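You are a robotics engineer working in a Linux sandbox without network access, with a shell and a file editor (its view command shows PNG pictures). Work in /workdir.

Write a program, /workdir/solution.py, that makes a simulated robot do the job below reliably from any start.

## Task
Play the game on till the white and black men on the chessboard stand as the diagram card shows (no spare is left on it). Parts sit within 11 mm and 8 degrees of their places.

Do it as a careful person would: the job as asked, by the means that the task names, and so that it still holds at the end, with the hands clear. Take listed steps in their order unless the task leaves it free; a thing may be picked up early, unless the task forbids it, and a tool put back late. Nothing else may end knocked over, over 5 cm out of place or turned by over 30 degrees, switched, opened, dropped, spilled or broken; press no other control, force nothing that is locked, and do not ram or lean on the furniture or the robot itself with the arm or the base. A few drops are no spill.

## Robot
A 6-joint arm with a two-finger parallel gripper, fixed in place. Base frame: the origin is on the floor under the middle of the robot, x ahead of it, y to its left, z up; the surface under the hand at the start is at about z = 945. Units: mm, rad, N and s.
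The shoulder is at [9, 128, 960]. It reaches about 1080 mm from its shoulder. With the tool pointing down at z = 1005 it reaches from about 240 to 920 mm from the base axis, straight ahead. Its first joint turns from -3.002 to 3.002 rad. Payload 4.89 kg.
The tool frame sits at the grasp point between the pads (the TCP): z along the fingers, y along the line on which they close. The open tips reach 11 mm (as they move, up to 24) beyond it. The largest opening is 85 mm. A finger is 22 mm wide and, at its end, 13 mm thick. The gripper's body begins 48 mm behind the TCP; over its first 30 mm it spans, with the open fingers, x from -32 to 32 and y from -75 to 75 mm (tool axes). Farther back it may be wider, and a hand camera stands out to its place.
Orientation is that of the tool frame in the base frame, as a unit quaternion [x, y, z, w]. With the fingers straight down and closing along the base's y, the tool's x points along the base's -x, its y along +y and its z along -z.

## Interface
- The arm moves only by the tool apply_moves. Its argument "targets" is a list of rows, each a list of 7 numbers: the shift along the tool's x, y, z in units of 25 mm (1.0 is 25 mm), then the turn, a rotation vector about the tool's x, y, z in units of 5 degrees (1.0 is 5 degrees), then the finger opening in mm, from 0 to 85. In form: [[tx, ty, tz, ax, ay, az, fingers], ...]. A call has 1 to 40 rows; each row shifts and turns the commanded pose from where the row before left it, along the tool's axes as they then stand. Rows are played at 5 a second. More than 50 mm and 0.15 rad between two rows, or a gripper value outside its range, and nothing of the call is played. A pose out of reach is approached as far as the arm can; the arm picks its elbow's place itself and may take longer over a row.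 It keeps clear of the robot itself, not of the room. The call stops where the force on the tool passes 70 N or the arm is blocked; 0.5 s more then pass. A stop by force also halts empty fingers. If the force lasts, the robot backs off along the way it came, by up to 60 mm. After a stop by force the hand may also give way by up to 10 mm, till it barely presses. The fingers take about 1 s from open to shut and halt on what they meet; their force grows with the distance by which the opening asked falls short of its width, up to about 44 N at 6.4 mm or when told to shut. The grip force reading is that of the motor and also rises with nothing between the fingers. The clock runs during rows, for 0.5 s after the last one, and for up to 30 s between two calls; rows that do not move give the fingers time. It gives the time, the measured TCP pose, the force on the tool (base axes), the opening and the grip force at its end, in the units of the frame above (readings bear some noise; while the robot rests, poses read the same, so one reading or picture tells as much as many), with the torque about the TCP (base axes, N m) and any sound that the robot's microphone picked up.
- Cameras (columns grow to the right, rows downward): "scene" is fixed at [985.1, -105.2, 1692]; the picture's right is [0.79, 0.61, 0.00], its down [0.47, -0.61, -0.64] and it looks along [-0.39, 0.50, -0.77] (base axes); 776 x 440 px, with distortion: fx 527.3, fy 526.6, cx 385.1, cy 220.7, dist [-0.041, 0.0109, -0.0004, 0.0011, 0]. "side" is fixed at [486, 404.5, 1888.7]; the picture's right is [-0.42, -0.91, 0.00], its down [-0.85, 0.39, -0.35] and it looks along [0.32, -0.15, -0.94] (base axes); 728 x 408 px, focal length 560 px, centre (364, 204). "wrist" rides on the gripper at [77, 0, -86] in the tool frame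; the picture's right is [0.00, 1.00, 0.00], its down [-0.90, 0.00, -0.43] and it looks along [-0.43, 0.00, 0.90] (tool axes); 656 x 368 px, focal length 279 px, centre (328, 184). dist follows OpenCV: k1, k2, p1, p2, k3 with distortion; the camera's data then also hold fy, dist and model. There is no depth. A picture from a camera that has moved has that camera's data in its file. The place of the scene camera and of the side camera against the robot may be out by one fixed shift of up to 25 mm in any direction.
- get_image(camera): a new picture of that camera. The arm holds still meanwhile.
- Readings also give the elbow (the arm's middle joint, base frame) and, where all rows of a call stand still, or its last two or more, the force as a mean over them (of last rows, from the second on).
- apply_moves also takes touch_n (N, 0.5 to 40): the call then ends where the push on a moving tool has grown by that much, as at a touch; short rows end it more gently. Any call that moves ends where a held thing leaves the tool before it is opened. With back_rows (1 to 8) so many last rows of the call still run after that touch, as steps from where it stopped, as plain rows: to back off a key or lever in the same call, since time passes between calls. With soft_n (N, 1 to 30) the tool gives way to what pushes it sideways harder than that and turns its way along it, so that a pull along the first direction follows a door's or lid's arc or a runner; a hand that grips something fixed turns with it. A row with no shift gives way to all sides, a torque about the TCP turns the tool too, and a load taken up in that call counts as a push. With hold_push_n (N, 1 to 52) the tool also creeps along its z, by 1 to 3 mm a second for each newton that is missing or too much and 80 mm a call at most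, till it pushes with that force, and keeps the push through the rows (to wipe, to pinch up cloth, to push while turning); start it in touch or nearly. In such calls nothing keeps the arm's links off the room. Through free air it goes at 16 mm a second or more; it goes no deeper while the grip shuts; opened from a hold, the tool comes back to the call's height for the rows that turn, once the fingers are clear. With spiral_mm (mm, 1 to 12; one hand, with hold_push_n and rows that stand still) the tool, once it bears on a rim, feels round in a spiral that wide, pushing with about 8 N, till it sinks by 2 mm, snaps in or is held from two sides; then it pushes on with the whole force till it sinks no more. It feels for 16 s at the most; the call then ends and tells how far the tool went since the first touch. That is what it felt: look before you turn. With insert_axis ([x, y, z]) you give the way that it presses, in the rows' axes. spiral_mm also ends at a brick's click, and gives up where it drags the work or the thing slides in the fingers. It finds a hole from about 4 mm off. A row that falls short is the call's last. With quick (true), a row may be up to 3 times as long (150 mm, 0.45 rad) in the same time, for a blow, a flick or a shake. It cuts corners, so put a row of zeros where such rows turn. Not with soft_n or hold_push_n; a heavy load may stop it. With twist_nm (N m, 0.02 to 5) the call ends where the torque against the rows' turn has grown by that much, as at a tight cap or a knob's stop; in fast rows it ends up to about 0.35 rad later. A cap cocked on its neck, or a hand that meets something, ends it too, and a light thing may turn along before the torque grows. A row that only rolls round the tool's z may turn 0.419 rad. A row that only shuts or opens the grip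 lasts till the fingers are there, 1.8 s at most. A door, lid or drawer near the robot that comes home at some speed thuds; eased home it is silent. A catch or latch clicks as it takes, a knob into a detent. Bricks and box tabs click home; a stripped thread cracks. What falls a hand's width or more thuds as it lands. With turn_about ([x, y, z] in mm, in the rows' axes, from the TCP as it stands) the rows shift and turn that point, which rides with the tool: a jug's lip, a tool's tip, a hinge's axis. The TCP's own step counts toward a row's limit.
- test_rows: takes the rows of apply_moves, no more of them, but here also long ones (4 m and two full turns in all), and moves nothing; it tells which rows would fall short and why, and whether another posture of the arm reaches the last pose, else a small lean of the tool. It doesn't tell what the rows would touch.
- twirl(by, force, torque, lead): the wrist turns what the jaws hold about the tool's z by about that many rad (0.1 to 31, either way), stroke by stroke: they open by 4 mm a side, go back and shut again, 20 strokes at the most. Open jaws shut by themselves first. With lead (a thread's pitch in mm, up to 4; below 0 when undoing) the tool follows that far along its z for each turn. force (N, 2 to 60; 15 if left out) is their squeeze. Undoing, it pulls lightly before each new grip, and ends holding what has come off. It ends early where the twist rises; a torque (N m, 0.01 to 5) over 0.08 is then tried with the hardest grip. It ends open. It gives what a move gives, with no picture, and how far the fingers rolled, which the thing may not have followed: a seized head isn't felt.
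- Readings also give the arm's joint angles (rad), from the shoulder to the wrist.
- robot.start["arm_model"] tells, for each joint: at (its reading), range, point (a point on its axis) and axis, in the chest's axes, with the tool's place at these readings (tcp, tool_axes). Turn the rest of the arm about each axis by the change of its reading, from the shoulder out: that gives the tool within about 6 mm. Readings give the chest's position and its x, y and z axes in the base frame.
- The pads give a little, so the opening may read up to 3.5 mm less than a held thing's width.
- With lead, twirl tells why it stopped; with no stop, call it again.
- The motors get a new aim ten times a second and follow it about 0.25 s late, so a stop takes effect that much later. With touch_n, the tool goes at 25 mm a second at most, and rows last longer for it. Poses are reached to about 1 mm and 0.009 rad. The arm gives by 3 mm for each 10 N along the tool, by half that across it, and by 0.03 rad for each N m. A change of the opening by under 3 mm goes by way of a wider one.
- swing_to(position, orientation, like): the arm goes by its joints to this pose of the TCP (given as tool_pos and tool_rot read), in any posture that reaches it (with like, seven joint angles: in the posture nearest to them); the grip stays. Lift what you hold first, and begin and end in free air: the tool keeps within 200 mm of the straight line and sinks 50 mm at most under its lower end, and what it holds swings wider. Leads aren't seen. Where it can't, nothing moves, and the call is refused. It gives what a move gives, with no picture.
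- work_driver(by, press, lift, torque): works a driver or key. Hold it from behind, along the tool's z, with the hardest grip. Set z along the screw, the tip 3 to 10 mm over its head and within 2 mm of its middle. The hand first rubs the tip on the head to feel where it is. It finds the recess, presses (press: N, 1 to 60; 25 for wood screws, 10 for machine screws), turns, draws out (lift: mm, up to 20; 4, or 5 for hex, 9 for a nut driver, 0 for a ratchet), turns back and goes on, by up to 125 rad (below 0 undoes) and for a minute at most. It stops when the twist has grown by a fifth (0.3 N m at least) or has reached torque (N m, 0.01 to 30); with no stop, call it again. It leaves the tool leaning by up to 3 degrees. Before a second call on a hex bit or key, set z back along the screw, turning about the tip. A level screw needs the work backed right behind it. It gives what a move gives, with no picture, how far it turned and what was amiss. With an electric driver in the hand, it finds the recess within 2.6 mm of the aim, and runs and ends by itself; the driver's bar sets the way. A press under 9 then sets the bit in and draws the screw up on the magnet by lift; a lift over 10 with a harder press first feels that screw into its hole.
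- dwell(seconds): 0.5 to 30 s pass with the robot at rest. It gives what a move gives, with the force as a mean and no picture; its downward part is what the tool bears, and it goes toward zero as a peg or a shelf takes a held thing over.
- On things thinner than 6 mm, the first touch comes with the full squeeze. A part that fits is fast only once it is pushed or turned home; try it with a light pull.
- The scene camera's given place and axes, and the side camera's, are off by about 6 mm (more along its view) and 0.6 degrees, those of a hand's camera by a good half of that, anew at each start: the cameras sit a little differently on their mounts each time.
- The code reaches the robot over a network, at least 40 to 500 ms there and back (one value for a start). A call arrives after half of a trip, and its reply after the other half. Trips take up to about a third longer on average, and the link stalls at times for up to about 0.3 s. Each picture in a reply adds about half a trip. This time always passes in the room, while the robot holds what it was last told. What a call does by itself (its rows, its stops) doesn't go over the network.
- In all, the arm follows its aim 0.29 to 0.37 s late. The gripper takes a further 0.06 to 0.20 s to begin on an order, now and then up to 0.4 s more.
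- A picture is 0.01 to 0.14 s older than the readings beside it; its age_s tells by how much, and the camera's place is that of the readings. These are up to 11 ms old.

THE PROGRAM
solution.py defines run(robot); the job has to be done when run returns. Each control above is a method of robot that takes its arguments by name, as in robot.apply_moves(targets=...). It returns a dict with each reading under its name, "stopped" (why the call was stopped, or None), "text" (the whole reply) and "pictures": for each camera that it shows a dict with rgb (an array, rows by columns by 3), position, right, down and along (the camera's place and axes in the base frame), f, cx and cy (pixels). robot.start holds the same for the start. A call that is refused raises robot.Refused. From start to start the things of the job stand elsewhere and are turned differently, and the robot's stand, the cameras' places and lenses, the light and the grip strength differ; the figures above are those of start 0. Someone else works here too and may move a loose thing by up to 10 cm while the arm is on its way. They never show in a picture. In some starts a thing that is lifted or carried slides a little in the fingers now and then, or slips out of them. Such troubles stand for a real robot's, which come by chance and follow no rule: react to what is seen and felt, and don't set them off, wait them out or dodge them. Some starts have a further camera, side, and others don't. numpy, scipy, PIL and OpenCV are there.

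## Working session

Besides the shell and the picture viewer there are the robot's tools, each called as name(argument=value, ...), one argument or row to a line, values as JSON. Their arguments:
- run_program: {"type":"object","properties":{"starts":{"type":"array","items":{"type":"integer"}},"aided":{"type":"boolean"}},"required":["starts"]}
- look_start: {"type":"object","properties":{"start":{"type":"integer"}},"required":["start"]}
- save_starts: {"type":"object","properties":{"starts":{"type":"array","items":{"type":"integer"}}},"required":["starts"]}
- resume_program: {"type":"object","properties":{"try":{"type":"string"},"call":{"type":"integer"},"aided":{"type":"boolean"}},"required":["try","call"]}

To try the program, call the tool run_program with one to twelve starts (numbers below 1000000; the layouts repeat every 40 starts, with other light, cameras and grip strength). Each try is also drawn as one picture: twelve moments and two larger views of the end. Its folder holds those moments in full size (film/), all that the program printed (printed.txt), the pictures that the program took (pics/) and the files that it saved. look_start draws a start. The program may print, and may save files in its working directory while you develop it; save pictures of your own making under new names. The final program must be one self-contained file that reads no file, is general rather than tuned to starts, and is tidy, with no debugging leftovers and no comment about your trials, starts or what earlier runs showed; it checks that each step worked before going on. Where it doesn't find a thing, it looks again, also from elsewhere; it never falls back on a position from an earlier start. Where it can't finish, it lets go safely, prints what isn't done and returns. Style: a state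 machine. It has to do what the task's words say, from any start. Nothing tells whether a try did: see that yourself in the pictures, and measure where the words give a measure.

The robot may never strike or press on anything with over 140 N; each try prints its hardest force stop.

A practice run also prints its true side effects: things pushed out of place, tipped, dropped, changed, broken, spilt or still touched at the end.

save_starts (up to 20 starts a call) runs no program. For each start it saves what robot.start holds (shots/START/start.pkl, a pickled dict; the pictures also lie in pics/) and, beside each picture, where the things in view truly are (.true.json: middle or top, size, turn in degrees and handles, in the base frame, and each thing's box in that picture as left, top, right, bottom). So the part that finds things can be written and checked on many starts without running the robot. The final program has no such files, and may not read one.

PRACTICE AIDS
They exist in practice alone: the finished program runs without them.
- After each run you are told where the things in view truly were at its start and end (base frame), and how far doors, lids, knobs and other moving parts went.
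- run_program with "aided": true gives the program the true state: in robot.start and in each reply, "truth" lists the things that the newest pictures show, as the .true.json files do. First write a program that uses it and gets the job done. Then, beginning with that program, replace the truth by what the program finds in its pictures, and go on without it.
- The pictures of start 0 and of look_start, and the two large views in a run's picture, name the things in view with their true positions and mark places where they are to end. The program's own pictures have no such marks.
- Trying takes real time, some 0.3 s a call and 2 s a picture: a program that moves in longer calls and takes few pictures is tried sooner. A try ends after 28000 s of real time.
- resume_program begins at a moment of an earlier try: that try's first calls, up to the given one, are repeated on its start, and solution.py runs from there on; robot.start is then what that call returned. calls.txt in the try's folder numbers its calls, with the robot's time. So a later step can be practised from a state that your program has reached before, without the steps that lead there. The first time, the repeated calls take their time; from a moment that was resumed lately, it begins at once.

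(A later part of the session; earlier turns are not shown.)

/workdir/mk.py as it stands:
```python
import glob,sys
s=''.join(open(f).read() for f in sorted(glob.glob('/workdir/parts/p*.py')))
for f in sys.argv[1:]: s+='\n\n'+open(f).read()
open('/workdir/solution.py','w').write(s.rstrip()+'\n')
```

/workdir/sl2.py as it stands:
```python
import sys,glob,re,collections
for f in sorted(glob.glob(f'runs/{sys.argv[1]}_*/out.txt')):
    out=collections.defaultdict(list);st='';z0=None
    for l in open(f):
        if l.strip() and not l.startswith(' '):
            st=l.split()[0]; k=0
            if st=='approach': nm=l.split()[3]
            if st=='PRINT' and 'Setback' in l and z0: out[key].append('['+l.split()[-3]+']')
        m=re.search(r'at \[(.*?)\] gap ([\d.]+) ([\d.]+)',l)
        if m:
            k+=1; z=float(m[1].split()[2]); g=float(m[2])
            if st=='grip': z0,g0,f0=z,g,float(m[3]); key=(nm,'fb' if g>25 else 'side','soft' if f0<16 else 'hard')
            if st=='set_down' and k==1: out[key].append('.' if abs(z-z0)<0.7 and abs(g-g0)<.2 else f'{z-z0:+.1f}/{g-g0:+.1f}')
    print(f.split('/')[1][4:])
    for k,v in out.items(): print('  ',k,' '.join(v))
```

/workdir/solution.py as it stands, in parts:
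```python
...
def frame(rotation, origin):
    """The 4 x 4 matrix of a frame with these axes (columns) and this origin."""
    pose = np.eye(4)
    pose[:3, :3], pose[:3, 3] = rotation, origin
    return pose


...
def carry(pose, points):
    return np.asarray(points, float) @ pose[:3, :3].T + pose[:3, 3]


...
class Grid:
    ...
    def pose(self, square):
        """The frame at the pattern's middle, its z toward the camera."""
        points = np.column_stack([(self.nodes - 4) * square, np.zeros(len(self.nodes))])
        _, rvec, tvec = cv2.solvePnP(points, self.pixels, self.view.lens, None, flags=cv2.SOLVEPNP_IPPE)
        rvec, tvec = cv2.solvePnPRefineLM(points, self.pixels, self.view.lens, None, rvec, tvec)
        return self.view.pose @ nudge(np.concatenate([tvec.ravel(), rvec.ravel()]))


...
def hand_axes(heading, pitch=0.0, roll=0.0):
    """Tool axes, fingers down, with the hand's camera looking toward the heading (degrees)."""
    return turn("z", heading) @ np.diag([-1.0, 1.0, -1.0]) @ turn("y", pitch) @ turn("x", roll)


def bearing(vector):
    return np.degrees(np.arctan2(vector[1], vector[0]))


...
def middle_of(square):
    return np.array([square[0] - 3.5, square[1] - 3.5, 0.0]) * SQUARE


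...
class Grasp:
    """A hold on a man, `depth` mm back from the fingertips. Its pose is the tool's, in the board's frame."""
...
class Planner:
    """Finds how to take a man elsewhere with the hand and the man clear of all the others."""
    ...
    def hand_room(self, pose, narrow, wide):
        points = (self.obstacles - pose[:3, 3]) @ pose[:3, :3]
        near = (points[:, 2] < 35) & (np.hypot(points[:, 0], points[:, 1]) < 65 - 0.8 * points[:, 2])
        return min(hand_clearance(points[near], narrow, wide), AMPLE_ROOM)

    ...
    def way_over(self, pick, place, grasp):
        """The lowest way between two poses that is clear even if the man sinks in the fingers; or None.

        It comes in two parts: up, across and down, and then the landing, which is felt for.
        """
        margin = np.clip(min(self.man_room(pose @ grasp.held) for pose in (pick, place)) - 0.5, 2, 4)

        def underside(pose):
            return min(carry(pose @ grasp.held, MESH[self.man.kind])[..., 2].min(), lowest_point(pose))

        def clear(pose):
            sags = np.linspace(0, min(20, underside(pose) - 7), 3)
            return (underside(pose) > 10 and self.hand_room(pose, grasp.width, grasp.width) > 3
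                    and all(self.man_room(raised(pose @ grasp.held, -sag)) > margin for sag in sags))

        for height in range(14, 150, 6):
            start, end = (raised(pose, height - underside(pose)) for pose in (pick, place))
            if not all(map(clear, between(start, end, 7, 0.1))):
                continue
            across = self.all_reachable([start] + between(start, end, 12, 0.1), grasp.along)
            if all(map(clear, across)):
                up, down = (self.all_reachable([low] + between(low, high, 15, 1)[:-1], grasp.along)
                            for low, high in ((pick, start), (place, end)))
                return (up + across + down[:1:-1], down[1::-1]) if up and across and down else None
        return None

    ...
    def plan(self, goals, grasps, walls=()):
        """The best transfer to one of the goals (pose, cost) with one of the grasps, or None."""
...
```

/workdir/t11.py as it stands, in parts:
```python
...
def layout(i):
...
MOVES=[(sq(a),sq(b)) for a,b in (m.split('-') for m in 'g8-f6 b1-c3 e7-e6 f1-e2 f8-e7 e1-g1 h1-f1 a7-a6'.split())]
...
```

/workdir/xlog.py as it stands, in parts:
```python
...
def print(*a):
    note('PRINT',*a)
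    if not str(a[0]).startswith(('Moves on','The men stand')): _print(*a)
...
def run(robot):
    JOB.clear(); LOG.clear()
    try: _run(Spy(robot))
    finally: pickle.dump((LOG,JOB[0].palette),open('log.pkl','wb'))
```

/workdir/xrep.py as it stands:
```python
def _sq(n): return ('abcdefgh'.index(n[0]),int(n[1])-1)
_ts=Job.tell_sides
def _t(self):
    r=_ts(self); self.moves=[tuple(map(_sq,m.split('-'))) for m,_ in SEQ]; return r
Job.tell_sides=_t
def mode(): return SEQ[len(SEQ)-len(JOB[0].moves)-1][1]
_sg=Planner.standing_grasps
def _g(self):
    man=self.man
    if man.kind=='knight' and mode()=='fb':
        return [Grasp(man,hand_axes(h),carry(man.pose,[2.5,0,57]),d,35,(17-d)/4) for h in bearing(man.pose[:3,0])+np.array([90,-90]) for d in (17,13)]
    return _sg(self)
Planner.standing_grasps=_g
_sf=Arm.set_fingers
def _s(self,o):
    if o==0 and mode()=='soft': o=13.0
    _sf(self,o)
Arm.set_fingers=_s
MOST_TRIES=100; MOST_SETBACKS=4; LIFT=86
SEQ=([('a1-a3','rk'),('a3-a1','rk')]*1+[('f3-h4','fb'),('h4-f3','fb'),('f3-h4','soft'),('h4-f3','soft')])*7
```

View /workdir/v/ov.png

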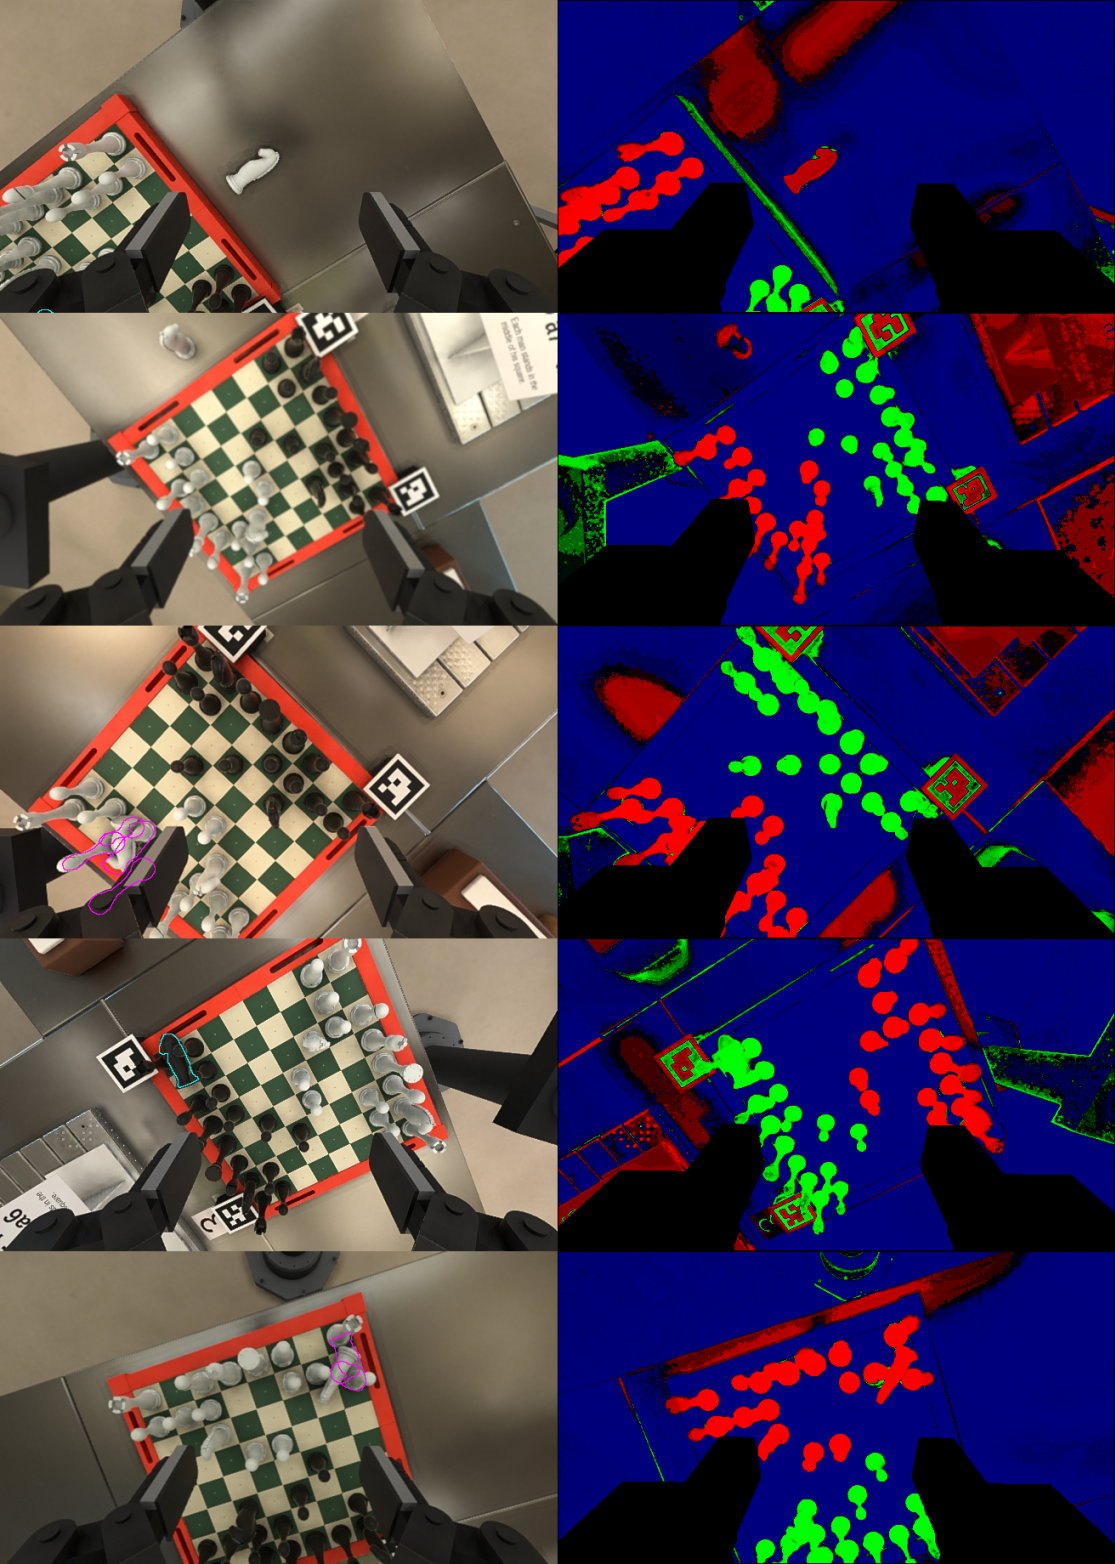

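```bash
cd /workdir && cat > t20.py <<'EOF'
from t11 import *
chain,b,men=layout(2)
for s,e in MOVES[:2]:
    m=next(m for m in men if m.square==s); m.square=e; P=Planner(chain,b,m,men,None,[]); P.plan([],[]); goal=frame(m.pose[:3,:3],middle_of(e))
    for depth in (9,17,21,25,29):
        best=[]
        for h,p,o in itertools.product(bearing(m.pose[:3,0])+np.array([0,180]),(0,-6,6,-12,12),(0,-2,2,-4,4)):
            g=Grasp(m,hand_axes(h,p),carry(m.pose,[o,0,57]),depth,16.5,0)
            best.append((round(min(P.hand_room(g.pose,g.width,g.taking),P.hand_room(goal@np.linalg.inv(g.held),g.width,g.leaving)),1),p,o))
        print(m,depth,max(best),max(x for x in best if x[1]==0))
    m.pose=goal
EOF
python t20.py
python - <<'EOF'
s=open('/workdir/xrep.py').read()
a=s.index("    if man.kind=='knight' and"); b=s.index("    return _sg(self)")
s=s[:a]+"""    if man.kind=='knight':
        return [Grasp(man,hand_axes(h,p),carry(man.pose,[0,0,57]),mode(),16.5-(17-mode())*.13,abs(p)) for h in bearing(man.pose[:3,0])+np.array([0,180]) for p in (0,6,-6)]
"""+s[b:]
s=s[:s.index('SEQ=(')]+"MOST_SETBACKS=8\nSEQ=[(m,d) for d in (26,12,5) for m in ('f3-h4','h4-f3')]*7\n"
open('/workdir/xrep.py','w').write(s)
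s=open('/workdir/sl2.py').read().replace("key=(nm,'fb' if g>25 else 'side','soft' if f0<16 else 'hard')","key=(nm,int(round((z-56)/7)))")
open('/workdir/sl2.py','w').write(s)
EOF
python mk.py xlog.py xrep.py; sed -i 's/range(14, 150, 6)/range(LIFT, 150, 6)/; s/finally: pickle.dump((LOG,JOB\[0\].palette)/finally: pickle.dump((LOG[-30:],JOB[0].palette)/' solution.py
```

```text
the black knight for f6 9 (np.float64(4.4), 12, 0) (np.float64(4.1), 0, 0)
the black knight for f6 17 (np.float64(4.4), 6, 0) (np.float64(4.1), 0, 0)
the black knight for f6 21 (np.float64(4.1), 0, 0) (np.float64(4.1), 0, 0)
the black knight for f6 25 (np.float64(4.1), 0, 0) (np.float64(4.1), 0, 0)
the black knight for f6 29 (np.float64(3.2), 0, 0) (np.float64(3.2), 0, 0)
the white knight for c3 9 (np.float64(3.9), 12, -2) (np.float64(3.6), 0, -2)
the white knight for c3 17 (np.float64(3.8), 12, 0) (np.float64(3.6), 0, -2)
the white knight for c3 21 (np.float64(3.8), 6, -2) (np.float64(3.6), 0, -2)
the white knight for c3 25 (np.float64(3.7), 6, 0) (np.float64(3.6), 0, -2)
the white knight for c3 29 (np.float64(3.0), 6, -2) (np.float64(2.3), 0, 0)
```

run_program(
  starts=[2,10,19],
)

```text
start 2: the program ran to its end; ended at 1007 s after 410 calls; force stops 0; side effects: none; picture: runs/020_start2/film.png
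truly, at the start (base frame, mm): chess rook middle [446.0, 219.0, 999.0], turned -163.0 degrees; chess knight middle [473.0, 194.0, 1001.0], turned 105.0 degrees; chess bishop middle [503.0, 164.0, 1002.0], turned 136.0 degrees; chess queen middle [530.0, 139.0, 1006.0], turned -141.0 degrees; chess king middle [558.0, 112.0, 1011.0], turned -92.0 degrees; chess bishop middle [587.0, 84.0, 1002.0], turned 36.0 degrees; chess rook middle [643.0, 30.0, 999.0], turned -115.0 degrees; chess pawn middle [474.0, 249.0, 993.0], turned -119.0 degrees; chess pawn middle [502.0, 219.0, 993.0], turned 139.0 degrees; chess pawn middle [530.0, 193.0, 993.0], turned -47.0 degrees; chess pawn middle [616.0, 110.0, 993.0], turned 146.0 degrees; chess pawn middle [641.0, 84.0, 993.0], turned 45.0 degrees; chess pawn middle [670.0, 57.0, 993.0], turned -180.0 degrees; chess knight middle [643.0, 139.0, 1001.0], turned 15.0 degrees; chess pawn middle [613.0, 222.0, 993.0], turned -71.0 degrees; chess pawn middle [641.0, 194.0, 993.0], turned 13.0 degrees
truly, at the end (base frame, mm): chess rook middle [446.0, 219.0, 999.0], turned -163.0 degrees; chess knight middle [473.0, 194.0, 1001.0], turned 105.0 degrees; chess bishop middle [503.0, 164.0, 1002.0], turned 136.0 degrees; chess queen middle [530.0, 139.0, 1006.0], turned -141.0 degrees; chess king middle [558.0, 112.0, 1011.0], turned -92.0 degrees; chess bishop middle [587.0, 84.0, 1002.0], turned 36.0 degrees; chess rook middle [643.0, 30.0, 999.0], turned -115.0 degrees; chess pawn middle [474.0, 249.0, 993.0], turned -119.0 degrees; chess pawn middle [502.0, 219.0, 993.0], turned 139.0 degrees; chess pawn middle [530.0, 193.0, 993.0], turned -47.0 degrees; chess pawn middle [616.0, 110.0, 993.0], turned 146.0 degrees; chess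 pawn middle [641.0, 84.0, 993.0], turned 45.0 degrees; chess pawn middle [670.0, 57.0, 993.0], turned -180.0 degrees; chess knight middle [645.0, 142.0, 1001.0], turned 16.0 degrees; chess pawn middle [613.0, 222.0, 993.0], turned -71.0 degrees; chess pawn middle [641.0, 194.0, 993.0], turned 13.0 degrees

start 10: the program ran to its end; ended at 1453 s after 527 calls; force stops 0; side effects: none; picture: runs/020_start10/film.png
truly, at the start (base frame, mm): chess rook middle [517.0, 78.0, 999.0], turned -163.0 degrees; chess knight middle [543.0, 53.0, 1001.0], turned 105.0 degrees; chess bishop middle [574.0, 23.0, 1002.0], turned 136.0 degrees; chess queen middle [601.0, -3.0, 1006.0], turned -141.0 degrees; chess king middle [629.0, -29.0, 1011.0], turned -92.0 degrees; chess bishop middle [658.0, -58.0, 1002.0], turned 36.0 degrees; chess rook middle [713.0, -111.0, 999.0], turned -115.0 degrees; chess pawn middle [544.0, 107.0, 993.0], turned -119.0 degrees; chess pawn middle [573.0, 78.0, 993.0], turned 139.0 degrees; chess pawn middle [601.0, 52.0, 993.0], turned -47.0 degrees; chess pawn middle [686.0, -31.0, 993.0], turned 146.0 degrees; chess pawn middle [712.0, -57.0, 993.0], turned 45.0 degrees; chess pawn middle [741.0, -84.0, 993.0], turned -180.0 degrees; chess knight middle [714.0, -2.0, 1001.0], turned 15.0 degrees; chess pawn middle [684.0, 81.0, 993.0], turned -71.0 degrees; chess pawn middle [711.0, 53.0, 993.0], turned 13.0 degrees
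truly, at the end (base frame, mm): chess rook middle [517.0, 78.0, 999.0], turned -163.0 degrees; chess knight middle [543.0, 53.0, 1001.0], turned 105.0 degrees; chess bishop middle [574.0, 23.0, 1002.0], turned 136.0 degrees; chess queen middle [601.0, -3.0, 1006.0], turned -141.0 degrees; chess king middle [629.0, -29.0, 1011.0], turned -92.0 degrees; chess bishop middle [658.0, -58.0, 1002.0], turned 36.0 degrees; chess rook middle [713.0, -111.0, 999.0], turned -115.0 degrees; chess pawn middle [544.0, 107.0, 993.0], turned -119.0 degrees; chess pawn middle [573.0, 78.0, 993.0], turned 139.0 degrees; chess pawn middle [601.0, 52.0, 993.0], turned -47.0 degrees; chess pawn middle [686.0, -31.0, 993.0], turned 146.0 degrees; chess pawn middle [712.0, -57.0, 993.0], turned 45.0 degrees; chess pawn middle [741.0, -84.0, 993.0], turned -180.0 degrees; chess knight middle [714.0, -2.0, 1001.0], turned -37.0 degrees; chess pawn middle [684.0, 81.0, 993.0], turned -71.0 degrees; chess pawn middle [711.0, 53.0, 993.0], turned 13.0 degrees
Setback: the white knight for f3 is not in the fingers as he should be.
Setback: the white knight for f3 has shifted.
Setback: the white knight for f3 is not in the fingers as he should be.

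start 19: the program ran to its end; ended at 1522 s after 565 calls; force stops 0; side effects: none; picture: runs/020_start19/film.png
truly, at the start (base frame, mm): chess rook middle [446.0, 148.0, 999.0], turned -163.0 degrees; chess knight middle [473.0, 124.0, 1001.0], turned 105.0 degrees; chess bishop middle [503.0, 94.0, 1002.0], turned 136.0 degrees; chess queen middle [530.0, 68.0, 1006.0], turned -141.0 degrees; chess king middle [558.0, 41.0, 1011.0], turned -92.0 degrees; chess bishop middle [587.0, 13.0, 1002.0], turned 36.0 degrees; chess rook middle [643.0, -41.0, 999.0], turned -115.0 degrees; chess pawn middle [474.0, 178.0, 993.0], turned -119.0 degrees; chess pawn middle [502.0, 149.0, 993.0], turned 139.0 degrees; chess pawn middle [530.0, 122.0, 993.0], turned -47.0 degrees; chess pawn middle [616.0, 40.0, 993.0], turned 146.0 degrees; chess pawn middle [641.0, 14.0, 993.0], turned 45.0 degrees; chess pawn middle [670.0, -14.0, 993.0], turned -180.0 degrees; chess knight middle [643.0, 68.0, 1001.0], turned 15.0 degrees; chess pawn middle [613.0, 151.0, 993.0], turned -71.0 degrees; chess pawn middle [641.0, 123.0, 993.0], turned 13.0 degrees
truly, at the end (base frame, mm): chess rook middle [446.0, 148.0, 999.0], turned -163.0 degrees; chess knight middle [473.0, 124.0, 1001.0], turned 105.0 degrees; chess bishop middle [503.0, 94.0, 1002.0], turned 136.0 degrees; chess queen middle [530.0, 68.0, 1006.0], turned -141.0 degrees; chess king middle [558.0, 41.0, 1011.0], turned -92.0 degrees; chess bishop middle [587.0, 13.0, 1002.0], turned 36.0 degrees; chess rook middle [643.0, -41.0, 999.0], turned -115.0 degrees; chess pawn middle [474.0, 178.0, 993.0], turned -119.0 degrees; chess pawn middle [502.0, 149.0, 993.0], turned 139.0 degrees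; chess pawn middle [530.0, 122.0, 993.0], turned -47.0 degrees; chess pawn middle [612.0, 42.0, 993.0], turned 146.0 degrees; chess pawn middle [641.0, 14.0, 993.0], turned 45.0 degrees; chess pawn middle [670.0, -14.0, 993.0], turned -180.0 degrees; chess knight middle [644.0, 72.0, 1001.0], turned 46.0 degrees; chess pawn middle [613.0, 151.0, 993.0], turned -71.0 degrees; chess pawn middle [641.0, 125.0, 993.0], turned 13.0 degrees
Setback: the white knight for f3 is not in the fingers as he should be.
Setback: the white knight for f3 has shifted.
Setback: the white knight for f3 is not in the fingers as he should be.
```

```bash
cd /workdir; python sl2.py 020;  grep -h -B4 "PRINT Setback.*fingers" runs/020_*/out.txt | grep -v "^--\|^carry" | cut -c1-150; grep -hE "^(approach|PRINT|  off|look_again)" runs/020_start1[09]/out.txt | grep -A4 "PRINT Setback.*fingers" | cut -c1-150
```

```text
start10
   ('knight', 0) . . +3.7/-0.4 . . . . . . . . . . +0.7/+0.0
   ('knight', 2) . . . [he] . . . . +3.8/-0.5 . . . . +5.2/-0.5 .
   ('knight', 3) . . . [he] . . . . . . . . . . .
   ('knight', -4) -17.3/-1.0
   ('knight', -7) +36.5/+0.0 [f3]
start19
   ('knight', 0) +3.4/+0.0 . . +5.0/-0.2 +2.8/+0.0 . . . . [he] . . . [he]
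   ('knight', 2) . . . +3.0/-0.5 . . . . . . +1.3/+0.0 . . .
   ('knight', 3) . . . . . . . . . . . . . .
   ('knight', -7) . +16.7/+0.0 [f3] +14.6/+0.0
   ('knight', -3) +17.9/+0.0 +18.2/+0.0
   ('pawn', 1) . . .
   ('knight', -4) -18.0/+0.0
   ('pawn', 0) .
start2
   ('knight', 0) . . . . . . . . . . . . . .
   ('knight', 2) . . . . . . . . . +1.5/+0.0 . . . .
   ('knight', 3) . . . . . . . . . . . . . -0.8/+0.0
chest position: [0.2, -0.2, 960.0]
chest axes: [[1.0, 0.0, -0.0001], [0.0, 1.0, 0.0], [0.0001, 0.0, 1.0]]
heard: thud
stopped in row 18: the held thing left the tool; the commanded pose is now the measured one
PRINT Setback: the white knight for f3 is not in the fingers as he should be.
   [221] t=607.4 rows 8 at [135.6 -20.1  76.2] gap 23.9 0.1 F [0.8, -0.6, 0.1]  
   [222] t=609.2 rows 3 at [135.6 -20.1  76.2] gap 14.2 32.0 F [-0.3, -0.3, -0.3]  
   [223] t=612.3 rows 18 at [ 91.  -41.8 162.5] gap 0.1 25.8 F [-0.6, -0.1, 0.3] stopped in row 13: the held thing left t 
PRINT Setback: the white knight for f3 is not in the fingers as he should be.
   [248] t=612.6 rows 10 at [136.7 -18.3  55.4] gap 26.4 0.0 F [0.3, 0.0, 0.1]  
   [249] t=614.5 rows 3 at [136.8 -18.3  55.5] gap 16.9 33.7 F [0.5, -0.2, -0.5]  
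   [250] t=618.0 rows 18 at [ 74.2 -50.  140.5] gap 0.0 27.4 F [0.2, -0.1, 0.3] stopped in row 15: the held thing left t 
PRINT Setback: the white knight for f3 is not in the fingers as he should be.
chest position: [-0.0, 0.1, 959.8]
chest axes: [[1.0, 0.0, 0.0002], [0.0, 1.0, 0.0], [-0.0002, 0.0, 1.0]]
heard: thud
stopped in row 17: the held thing left the tool; the commanded pose is now the measured one
PRINT Setback: the white knight for f3 is not in the fingers as he should be.
PRINT Setback: the white knight for f3 is not in the fingers as he should be.
  off ['the white knight for f3 [ 64.1 -16.1  15.5] lying 55'] lost []
approach the white knight for f3 from [ 64.1 -16.1  15.5] up -0.1 to [-228.   -36.    -2.5] up -0.1
  off ['the white knight for f3 [-229.8  -36.    -2.5] lying -171'] lost []
look_again 
--
PRINT Setback: the white knight for f3 is not in the fingers as he should be.
  off ['the white knight for f3 [134.3 -22.    0. ]'] lost []
approach the white knight for f3 from [134.3 -22.    0. ] up 1.0 to [ 58.6 -58.6   0. ] up 1.0
approach the white knight for h4 from [ 57.9 -59.2   0. ] up 1.0 to [136.7 -19.5   0. ] up 1.0
approach the white knight for f3 from [136.7 -19.5   0. ] up 1.0 to [ 58.6 -58.6   0. ] up 1.0
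--
PRINT Setback: the white knight for f3 is not in the fingers as he should be.
  off ['the white knight for f3 [ 233.4 -132.7   -2.5] lying 87'] lost []
approach the white knight for f3 from [ 233.4 -132.7   -2.5] up -0.1 to [-228.   -12.    -2.5] up -0.1
  off ['the white knight for f3 [-226.8  -11.4   -2.5] lying -177'] lost []
approach the white knight for f3 from [-226.8  -11.4   -2.5] up -0.1 to [-228.    0.  -18.] up 1.0
--
PRINT Setback: the white knight for f3 is not in the fingers as he should be.
  off ['the white knight for f3 [ 77.8 -49.7  15.5] lying -165'] lost []
approach the white pawn for e4 from [ 20.7 -20.1   0. ] up 1.0 to [132.  12.   0.] up 1.0
approach the white pawn for f2 from [ 60.3 -97.6   0. ] up 1.0 to [-132.  -12.    0.] up 1.0
approach the white knight for f3 from [ 77.8 -49.7  15.5] up -0.1 to [-228.    48.    -2.5] up -0.1
```

```bash
cd /workdir && ls && wc -l parts/* && cat mk.py && python mk.py && wc -l solution.py
```

```text
brief.sh
cal003.pkl
dev.py
ed.py
mk.py
mont.py
ov.py
parts
parts_015
pics
runs
shots
sl2.py
slides.py
solution.py
start0
t1.py
t10.py
t11.py
t12.py
t13.py
t14.py
t15.py
t16.py
t17.py
t18.py
t19.py
t2.py
t20.py
t3.py
t4.py
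t5.py
t6.py
t7.py
t8.py
t9.py
v
x1.py
x2.py
x3.py
x4.py
x_arm.py
xdrop.py
xlog.py
xprof.py
xrep.py
   29 parts/p00_head.py
  237 parts/p10_camera.py
   78 parts/p20_men.py
  158 parts/p30_arm.py
   46 parts/p40_board.py
  155 parts/p50_card.py
  282 parts/p60_see.py
  235 parts/p70_plan.py
  316 parts/p80_job.py
 1536 total
import glob,sys
s=''.join(open(f).read() for f in sorted(glob.glob('/workdir/parts/p*.py')))
for f in sys.argv[1:]: s+='\n\n'+open(f).read()
open('/workdir/solution.py','w').write(s.rstrip()+'\n')
1536 solution.py
```

```bash
cd /workdir && cat parts/p00_head.py parts/p1*.py parts/p2*.py
```

```text
import heapq
import itertools
from collections import Counter
from dataclasses import dataclass

import cv2
import numpy as np
from PIL import Image, ImageDraw, ImageFont
from scipy.ndimage import gaussian_filter
from scipy.optimize import least_squares, linear_sum_assignment
from scipy.spatial import cKDTree
from scipy.spatial.transform import Rotation


COLOURS = ("white", "black")
UP = np.array([0.0, 0.0, 1.0])
SQUARE = 39.05          # side of a square of the board, mm
RIM = 22.0              # width of the board's red rim, mm
BOARD_THICKNESS = 18.0  # height of the board's face above the table, mm
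CARD_SQUARE = 30.5      # side of a square of the diagram, mm
SAFE_HEIGHT = 120.0     # the hand travels at least this far above the board, mm
IN_PLACE = 5.0          # a man this near the middle of his square is left there, mm
# Outermost points of the fingers, the body and the camera, in the tool frame.
HAND_CORNERS = np.array([(x, side * y, z) for side in (1, -1) for x, y, z in [
    (11, 14, 25), (-11, 14, 25), (11, 56, 12), (-11, 56, 12), (14, 76, -33), (-14, 76, -33),
    (100, 25, -72), (100, 25, -125), (-68, 25, -78), (-68, 25, -125)]], float)
HALF_TURN = np.diag([-1.0, -1.0, 1.0, 1.0])


# ---------------------------------------------------------------- geometry

def unit(v):
    return np.asarray(v, float) / np.linalg.norm(v)


def frame(rotation, origin):
    """The 4 x 4 matrix of a frame with these axes (columns) and this origin."""
    pose = np.eye(4)
    pose[:3, :3], pose[:3, 3] = rotation, origin
    return pose


def turn(axis, degrees):
    return Rotation.from_euler(axis, degrees, degrees=True).as_matrix()


def nudge(six):
    """A frame from a shift (mm) and a rotation vector (rad)."""
    return frame(Rotation.from_rotvec(six[3:]).as_matrix(), six[:3])


def about(pivot, rotation):
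    """The motion that turns things about this point."""
    return frame(rotation, pivot - rotation @ pivot)


def raised(pose, height):
    return frame(pose[:3, :3], pose[:3, 3] + height * UP)


def carry(pose, points):
    return np.asarray(points, float) @ pose[:3, :3].T + pose[:3, 3]


def angle_between(a, b):
    """The turn, in rad, that takes one frame's axes to the other's."""
    return Rotation.from_matrix(a[:3, :3].T @ b[:3, :3]).magnitude()


def warp(homography, points):
    points = np.asarray(points, float)
    out = points @ homography[:, :2].T + homography[:, 2]
    return out[..., :2] / out[..., 2:]


def sample(image, points):
    """Bilinear samples at pixel places (..., 2); the border is repeated."""
    points = np.asarray(points, np.float32)
    flat = points.reshape(-1, 2)
    padded = np.zeros((-(-len(flat) // 1024) * 1024, 2), np.float32)
    padded[:len(flat)] = flat
    out = cv2.remap(image, padded.reshape(-1, 1024, 2), None, cv2.INTER_LINEAR,
                    borderMode=cv2.BORDER_REPLICATE)
    return out.reshape(len(padded), -1)[:len(flat)].reshape(points.shape[:-1] + image.shape[2:])


class View:
    """A picture without lens distortion, and the pose of its camera."""

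    def __init__(self, picture):
        self.lens = np.array([[picture["f"], 0, picture["cx"] - 0.5],
                              [0, picture.get("fy", picture["f"]), picture["cy"] - 0.5],
                              [0, 0, 1.0]])
        rgb = np.ascontiguousarray(picture["rgb"])
        if picture.get("dist") is not None:
            rgb = cv2.undistort(rgb, self.lens, np.asarray(picture["dist"], float))
        self.rgb = rgb.astype(np.float32)
        self.size = np.array(rgb.shape[1::-1])
        axes = np.column_stack([picture[k] for k in ("right", "down", "along")])
        self.given = frame(Rotation.from_matrix(axes).as_matrix(), picture["position"])
        self.pose = self.given.copy()

    def project(self, points, pose=None):
        pose = self.pose if pose is None else pose
        local = (np.asarray(points, float) - pose[:3, 3]) @ pose[:3, :3]
        return (local[..., :2] / np.maximum(local[..., 2:], 1.0) * self.lens[[0, 1], [0, 1]]
                + self.lens[:2, 2])

    def rays(self, pixels):
        flat = (np.asarray(pixels, float) - self.lens[:2, 2]) / self.lens[[0, 1], [0, 1]]
        return flat @ self.pose[:3, :2].T + self.pose[:3, 2]

    def on_level(self, pixels, height):
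        """Where these pixels' rays meet the level plane at this height."""
        rays = self.rays(pixels)
        reach = (height - self.pose[2, 3]) / np.minimum(rays[..., 2:], -1e-3)
        return self.pose[:3, 3] + rays * reach

    def holds(self, pixels, margin=0):
        return np.all((pixels >= margin) & (pixels <= self.size - 1 - margin), axis=-1)


# ---------------------------------------------------------------- chequered grids

def find_crossings(view, sigma=1.4):
    """Pixels where four squares meet, clearest first, and the brightness curvature at each."""
    level = cv2.GaussianBlur(view.rgb[..., 0], (0, 0), sigma)
    gy, gx = np.gradient(level)
    (gxy, gxx), gyy = np.gradient(gx), np.gradient(gy, axis=0)
    saddle = np.sqrt(np.maximum(gxy ** 2 - gxx * gyy, 0)) * sigma ** 2 / (level + 15)
    rows, cols = np.nonzero((saddle == cv2.dilate(saddle, np.ones((5, 5)))) & (saddle > 0.03))
    points = np.column_stack([cols, rows]).astype(float)
    start, slopes = points.copy(), np.dstack([gx, gy, gxx, gxy, gyy])
    if len(points) == 0:
        return points, np.zeros((0, 2, 2))
    for _ in range(4):
        x, y, xx, xy, yy = sample(slopes, points).T
        det = np.minimum(xx * yy - xy ** 2, -1e-6)
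        points -= np.clip(np.column_stack([yy * x - xy * y, xx * y - xy * x]) / det[:, None], -1, 1)
    around = np.arange(16) * np.pi / 8
    ring = sample(level, points[:, None] + 2.2 * sigma * np.column_stack([np.cos(around), np.sin(around)]))
    even = (ring[:, :8] + ring[:, 8:]).std(axis=1)
    odd = np.sqrt(((ring[:, :8] - ring[:, 8:]) ** 2).mean(axis=1))
    good = ((odd < 0.35 * even) & (np.abs(xx + yy) < 0.7 * np.hypot(xx - yy, 2 * xy))
            & (np.abs(points - start).max(axis=1) < 1.6) & view.holds(points, 5))
    order = [k for k in np.argsort(-saddle[rows, cols]) if good[k]]
    return points[order], np.column_stack([xx, xy, xy, yy]).reshape(-1, 2, 2)[order]


def grow_lattice(points, bends, seed):
    """The crossings on one chequered lattice with the seed, as {(i, j): index}."""
    offsets = points - points[seed]
    lengths = np.linalg.norm(offsets, axis=1)
    opposite = (np.einsum("kab,ab->k", bends, bends[seed]) < 0) & (lengths > 6)
    (falling, rising), axes = np.linalg.eigh(bends[seed])
    steps = []
    for side in (1, -1):
        edge = unit(axes @ [np.sqrt(rising), side * np.sqrt(-falling)])
        inline = np.nonzero(opposite & (np.abs(offsets @ edge) > 0.96 * lengths))[0]
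        if len(inline) == 0:
            return {}
        steps.append(offsets[inline[np.argmin(lengths[inline])]])
    if np.linalg.det(steps) < 0:
        steps.reverse()
    if np.linalg.det(steps) < 30:
        return {}
    mapping = np.vstack([np.column_stack([*steps, points[seed]]), [0, 0, 1]])
    polarity = np.sign(steps[0] @ bends[seed] @ steps[1])
    tree, nodes = cKDTree(points), {(0, 0): seed}
    for reach in (1, 1, 1, 1, 2, 2, 2, 3):
        near = np.array(sorted({(i + a, j + b) for i, j in nodes
                                for a in range(-reach, reach + 1) for b in range(-reach, reach + 1)}))
        found = tree.query(np.nan_to_num(warp(mapping, near)))[1]
        miss = np.linalg.norm(warp(np.linalg.inv(mapping), points[found]) - near, axis=1)
        local = warp(mapping, near[:, None] + 0.1 * np.eye(2)) - warp(mapping, near[:, None])
        bend = local @ bends[found] @ local.transpose(0, 2, 1)
        cross = bend[:, 0, 1] * polarity * (1 - 2 * (near.sum(axis=1) % 2))
        hit = (miss < (0.16 if len(nodes) < 8 else 0.08)) & (cross > 0.4 * np.linalg.norm(bend, axis=(1, 2)))
        nodes = {tuple(node): k for node, k in zip(near[hit], found[hit])}
        grid = np.column_stack([near[hit], np.ones(hit.sum())])
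        if len(nodes) < 4 or np.linalg.matrix_rank(grid) < 3:
            return {}
        mapping = np.vstack([np.linalg.lstsq(grid, points[found[hit]], rcond=None)[0].T, [0, 0, 1]])
        if len(nodes) >= 8:
            fitted = cv2.findHomography(near[hit].astype(float), points[found[hit]])[0]
            mapping = mapping if fitted is None else fitted
        if abs(np.linalg.det(mapping)) < 1e-6:
            return {}
    return nodes


def log_colour(rgb):
    """Brightness and two colour differences (green - red, green - blue), on a log scale."""
    r, g, b = np.moveaxis(np.log(np.asarray(rgb, np.float32) + 12), -1, 0)
    return np.stack([g, g - r, g - b], axis=-1)


class Grid:
    """An 8 x 8 green and cream pattern in a picture. The mapping takes squares to pixels."""

    def __init__(self, view, nodes, pixels, dark, light):
        self.view, self.nodes, self.pixels, self.dark, self.light = view, nodes, pixels, dark, light
        self.mapping = cv2.findHomography(nodes, pixels)[0]

    def turned(self):
        """The same pattern, counted from its next corner."""
        nodes = np.column_stack([self.nodes[:, 1], 8 - self.nodes[:, 0]])
        return Grid(self.view, nodes, self.pixels, self.dark, self.light)

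    def pose(self, square):
        """The frame at the pattern's middle, its z toward the camera."""
        points = np.column_stack([(self.nodes - 4) * square, np.zeros(len(self.nodes))])
        _, rvec, tvec = cv2.solvePnP(points, self.pixels, self.view.lens, None, flags=cv2.SOLVEPNP_IPPE)
        rvec, tvec = cv2.solvePnPRefineLM(points, self.pixels, self.view.lens, None, rvec, tvec)
        return self.view.pose @ nudge(np.concatenate([tvec.ravel(), rvec.ravel()]))


def frame_lattice(view, nodes, pixels):
    """The Grid, with a dark first square, to which these crossings belong, or None."""
    mapping = cv2.findHomography(nodes, pixels)[0]
    if mapping is None or np.ptp(nodes, axis=0).min() < 2:
        return None
    colours = log_colour(view.rgb)
    corners = np.array([[1, 1], [-1, -1], [1, -1], [-1, 1]]) * 0.17
    beside = sample(colours, warp(mapping, nodes[:, None] + corners))
    parity = np.floor(nodes[:, None] + corners).sum(axis=-1) % 2
    tones = [np.median(beside[parity == k], axis=0) for k in (0, 1)]
    dark = int(tones[1][0] < tones[0][0])
    if tones[dark][1] - tones[1 - dark][1] < 0.1:
        return None
    low = np.median(nodes, axis=0).astype(int) - 8
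    cells = np.dstack(np.mgrid[:16, :16]) + low
    within = np.dstack(np.meshgrid(*[np.linspace(0.1, 0.9, 7)] * 2)).reshape(-1, 2)
    spots = warp(mapping, cells[:, :, None] + within)
    expected = np.array(tones)[cells.sum(axis=-1) % 2][:, :, None]
    seen, inside = sample(colours, spots), view.holds(spots)
    alike = (np.linalg.norm((seen - expected) / [0.4, 0.1, 0.1], axis=-1) < 1.2) & inside
    red = (seen[..., 1] < tones[1 - dark][1] - 0.6) & inside
    weight = np.where(cells.sum(axis=-1) % 2 == dark, 1.0, 0.4)
    merit = weight * np.minimum(alike.mean(axis=-1) + 0.1 * (~inside).mean(axis=-1), 0.3) - red.mean(axis=-1)
    totals = np.lib.stride_tricks.sliding_window_view(merit, (8, 8)).sum(axis=(2, 3))
    first = low + np.unravel_index(np.argmax(totals), totals.shape)
    nodes = nodes - first
    inner = np.all((nodes >= 1) & (nodes <= 7), axis=1)
    if inner.sum() < 9:
        return None
    grid = Grid(view, nodes[inner][:, ::-1].copy(), pixels[inner], tones[dark], tones[1 - dark])
    if grid.mapping is None:
        return None
    return grid if first.sum() % 2 == dark else grid.turned()


def find_grids(view):
    """All green and cream chequered patterns in a picture, the best seen first."""
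    points, bends = find_crossings(view)
    lattices = [grow_lattice(points, bends, seed) for seed in range(min(len(points), 80))]
    grids, used = [], set()
    for nodes in sorted(lattices, key=len, reverse=True):
        if len(nodes) >= 9 and used.isdisjoint(nodes.values()):
            grid = frame_lattice(view, np.array(list(nodes), float), points[list(nodes.values())])
            if grid is not None:
                grids.append(grid)
                used.update(nodes.values())
    return grids


# ---------------------------------------------------------------- the men's shapes

def turned_shape(foot, outline):
    rings = [(0, foot), (4, foot), (5, foot - 2), (8, foot - 2), (9, foot - 4)] + outline
    return [(z, r, r, r) for z, r in rings]


# Level rings from the foot up: height, reach to the front, to the back and to each side (mm).
RINGS = {
    "pawn": turned_shape(14.7, [(20, 8), (30, 5.3), (38, 4), (43, 4.2), (49, 7), (53, 7.5), (57, 6), (60, 2)]),
    "rook": turned_shape(15, [(20, 8.3), (30, 6.6), (40, 5.4), (53, 5.5), (59, 9), (71, 9)]),
    "bishop": turned_shape(15, [(20, 8.2), (30, 6), (40, 4.6), (53, 4.7), (57, 6.5), (64, 7.8), (69, 8),
                                (75, 6), (79, 1.5)]),
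    "queen": turned_shape(16, [(20, 9.3), (30, 7.2), (45, 5.1), (65, 4.8), (69, 7), (75, 8), (82, 10.8),
                               (86, 10.8)]),
    "king": turned_shape(16, [(20, 9.2), (30, 7), (42, 5.6), (59, 5.8), (64.5, 9), (68, 7.2), (75, 8.8),
                              (80, 8.8), (85, 3.5), (89, 2.5), (92, 4.5), (97, 2)]),
    "knight": turned_shape(15, []) + [(18, 12, 11.5, 9), (28, 14, 15, 8), (38, 14.5, 15, 7.5), (45, 12, 15, 7),
                                      (51, 8, 15, 6.5), (54, 18, 15, 6.5), (58, 20, 14.5, 6.5),
                                      (65, 15, 14, 6.5), (71, 9, 12, 5.5), (76, 2, 5, 4)],
}
HEIGHT = {kind: rings[-1][0] for kind, rings in RINGS.items()}


def ring_points(rings, count=14):
    z, front, back, side = np.array(rings, float).T[..., None]
    around = np.arange(count) * 2 * np.pi / count
    x = (front - back) / 2 + (front + back) / 2 * np.cos(around)
    return np.dstack([x, side * np.sin(around), z + 0 * around])


MESH = {kind: ring_points(rings) for kind, rings in RINGS.items()}


def skin_points(rings):
    """Points all over a man, about 3 mm apart."""
    table = np.array(rings, float)
    levels = np.unique(np.concatenate([table[:, 0], np.arange(0, table[-1, 0], 4.0)]))
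    fine = np.column_stack([np.interp(levels, table[:, 0], column) for column in table.T])
    lids = [(z, f * k, b * k, s * k) for z, f, b, s in table[[0, -1]] for k in (0.3, 0.65)]
    return ring_points(np.vstack([fine, lids]), 20).reshape(-1, 3)


SKIN = {kind: skin_points(rings) for kind, rings in RINGS.items()}


def tip_reach(opening):
    """How far the fingertips reach beyond the TCP at this opening."""
    return np.sqrt(57.5 ** 2 - (opening / 2 - 5.7) ** 2) - 33.0


def hand_parts(narrow, wide):
    """Boxes round the hand, open between two widths: half width in x, span in y, reach along z."""
    inner, outer, tip = narrow / 2, wide / 2, tip_reach(narrow)
    return np.array([(11, inner, outer + 13.5, tip), (14, inner, min(outer + 36, 76), tip - 33.5),
                     (20, inner, outer + 14, tip - 40), (14, inner, min(outer + 47, 76), tip - 66),
                     (32, 0, 45, -47), (45, 0, 76, -70), (100, 0, 25, -72)])


def hand_clearance(points, narrow, wide):
    """Least distance from points (tool frame) to the space that the hand sweeps, coming along its z."""
    parts = hand_parts(narrow, wide)
    x, y, z = np.abs(points[..., 0, None]), np.abs(points[..., 1, None]), points[..., 2, None]
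    gaps = np.stack([x - parts[:, 0], np.maximum(parts[:, 1] - y, y - parts[:, 2]), z - parts[:, 3]])
    distance = np.linalg.norm(np.maximum(gaps, 0), axis=0) + np.minimum(gaps.max(axis=0), 0)
    return distance.min(axis=(-1, -2), initial=50.0)


def finger_mask(view, seat):
    """The pixels of a picture of the hand's camera that the fingers may hide."""
    mask = np.zeros(view.rgb.shape[:2], np.uint8)
    eye = np.linalg.inv(view.tool) @ view.given @ seat
    for (half, inner, outer, reach), side in itertools.product(hand_parts(view.gap, view.gap)[:4], (1, -1)):
        corners = list(itertools.product((-half, half), (side * inner, side * outer), (reach, -65)))
        cv2.fillConvexPoly(mask, cv2.convexHull(view.project(corners, eye).astype(np.int32)), 1)
    return cv2.dilate(mask, np.ones((9, 9))) > 0
```

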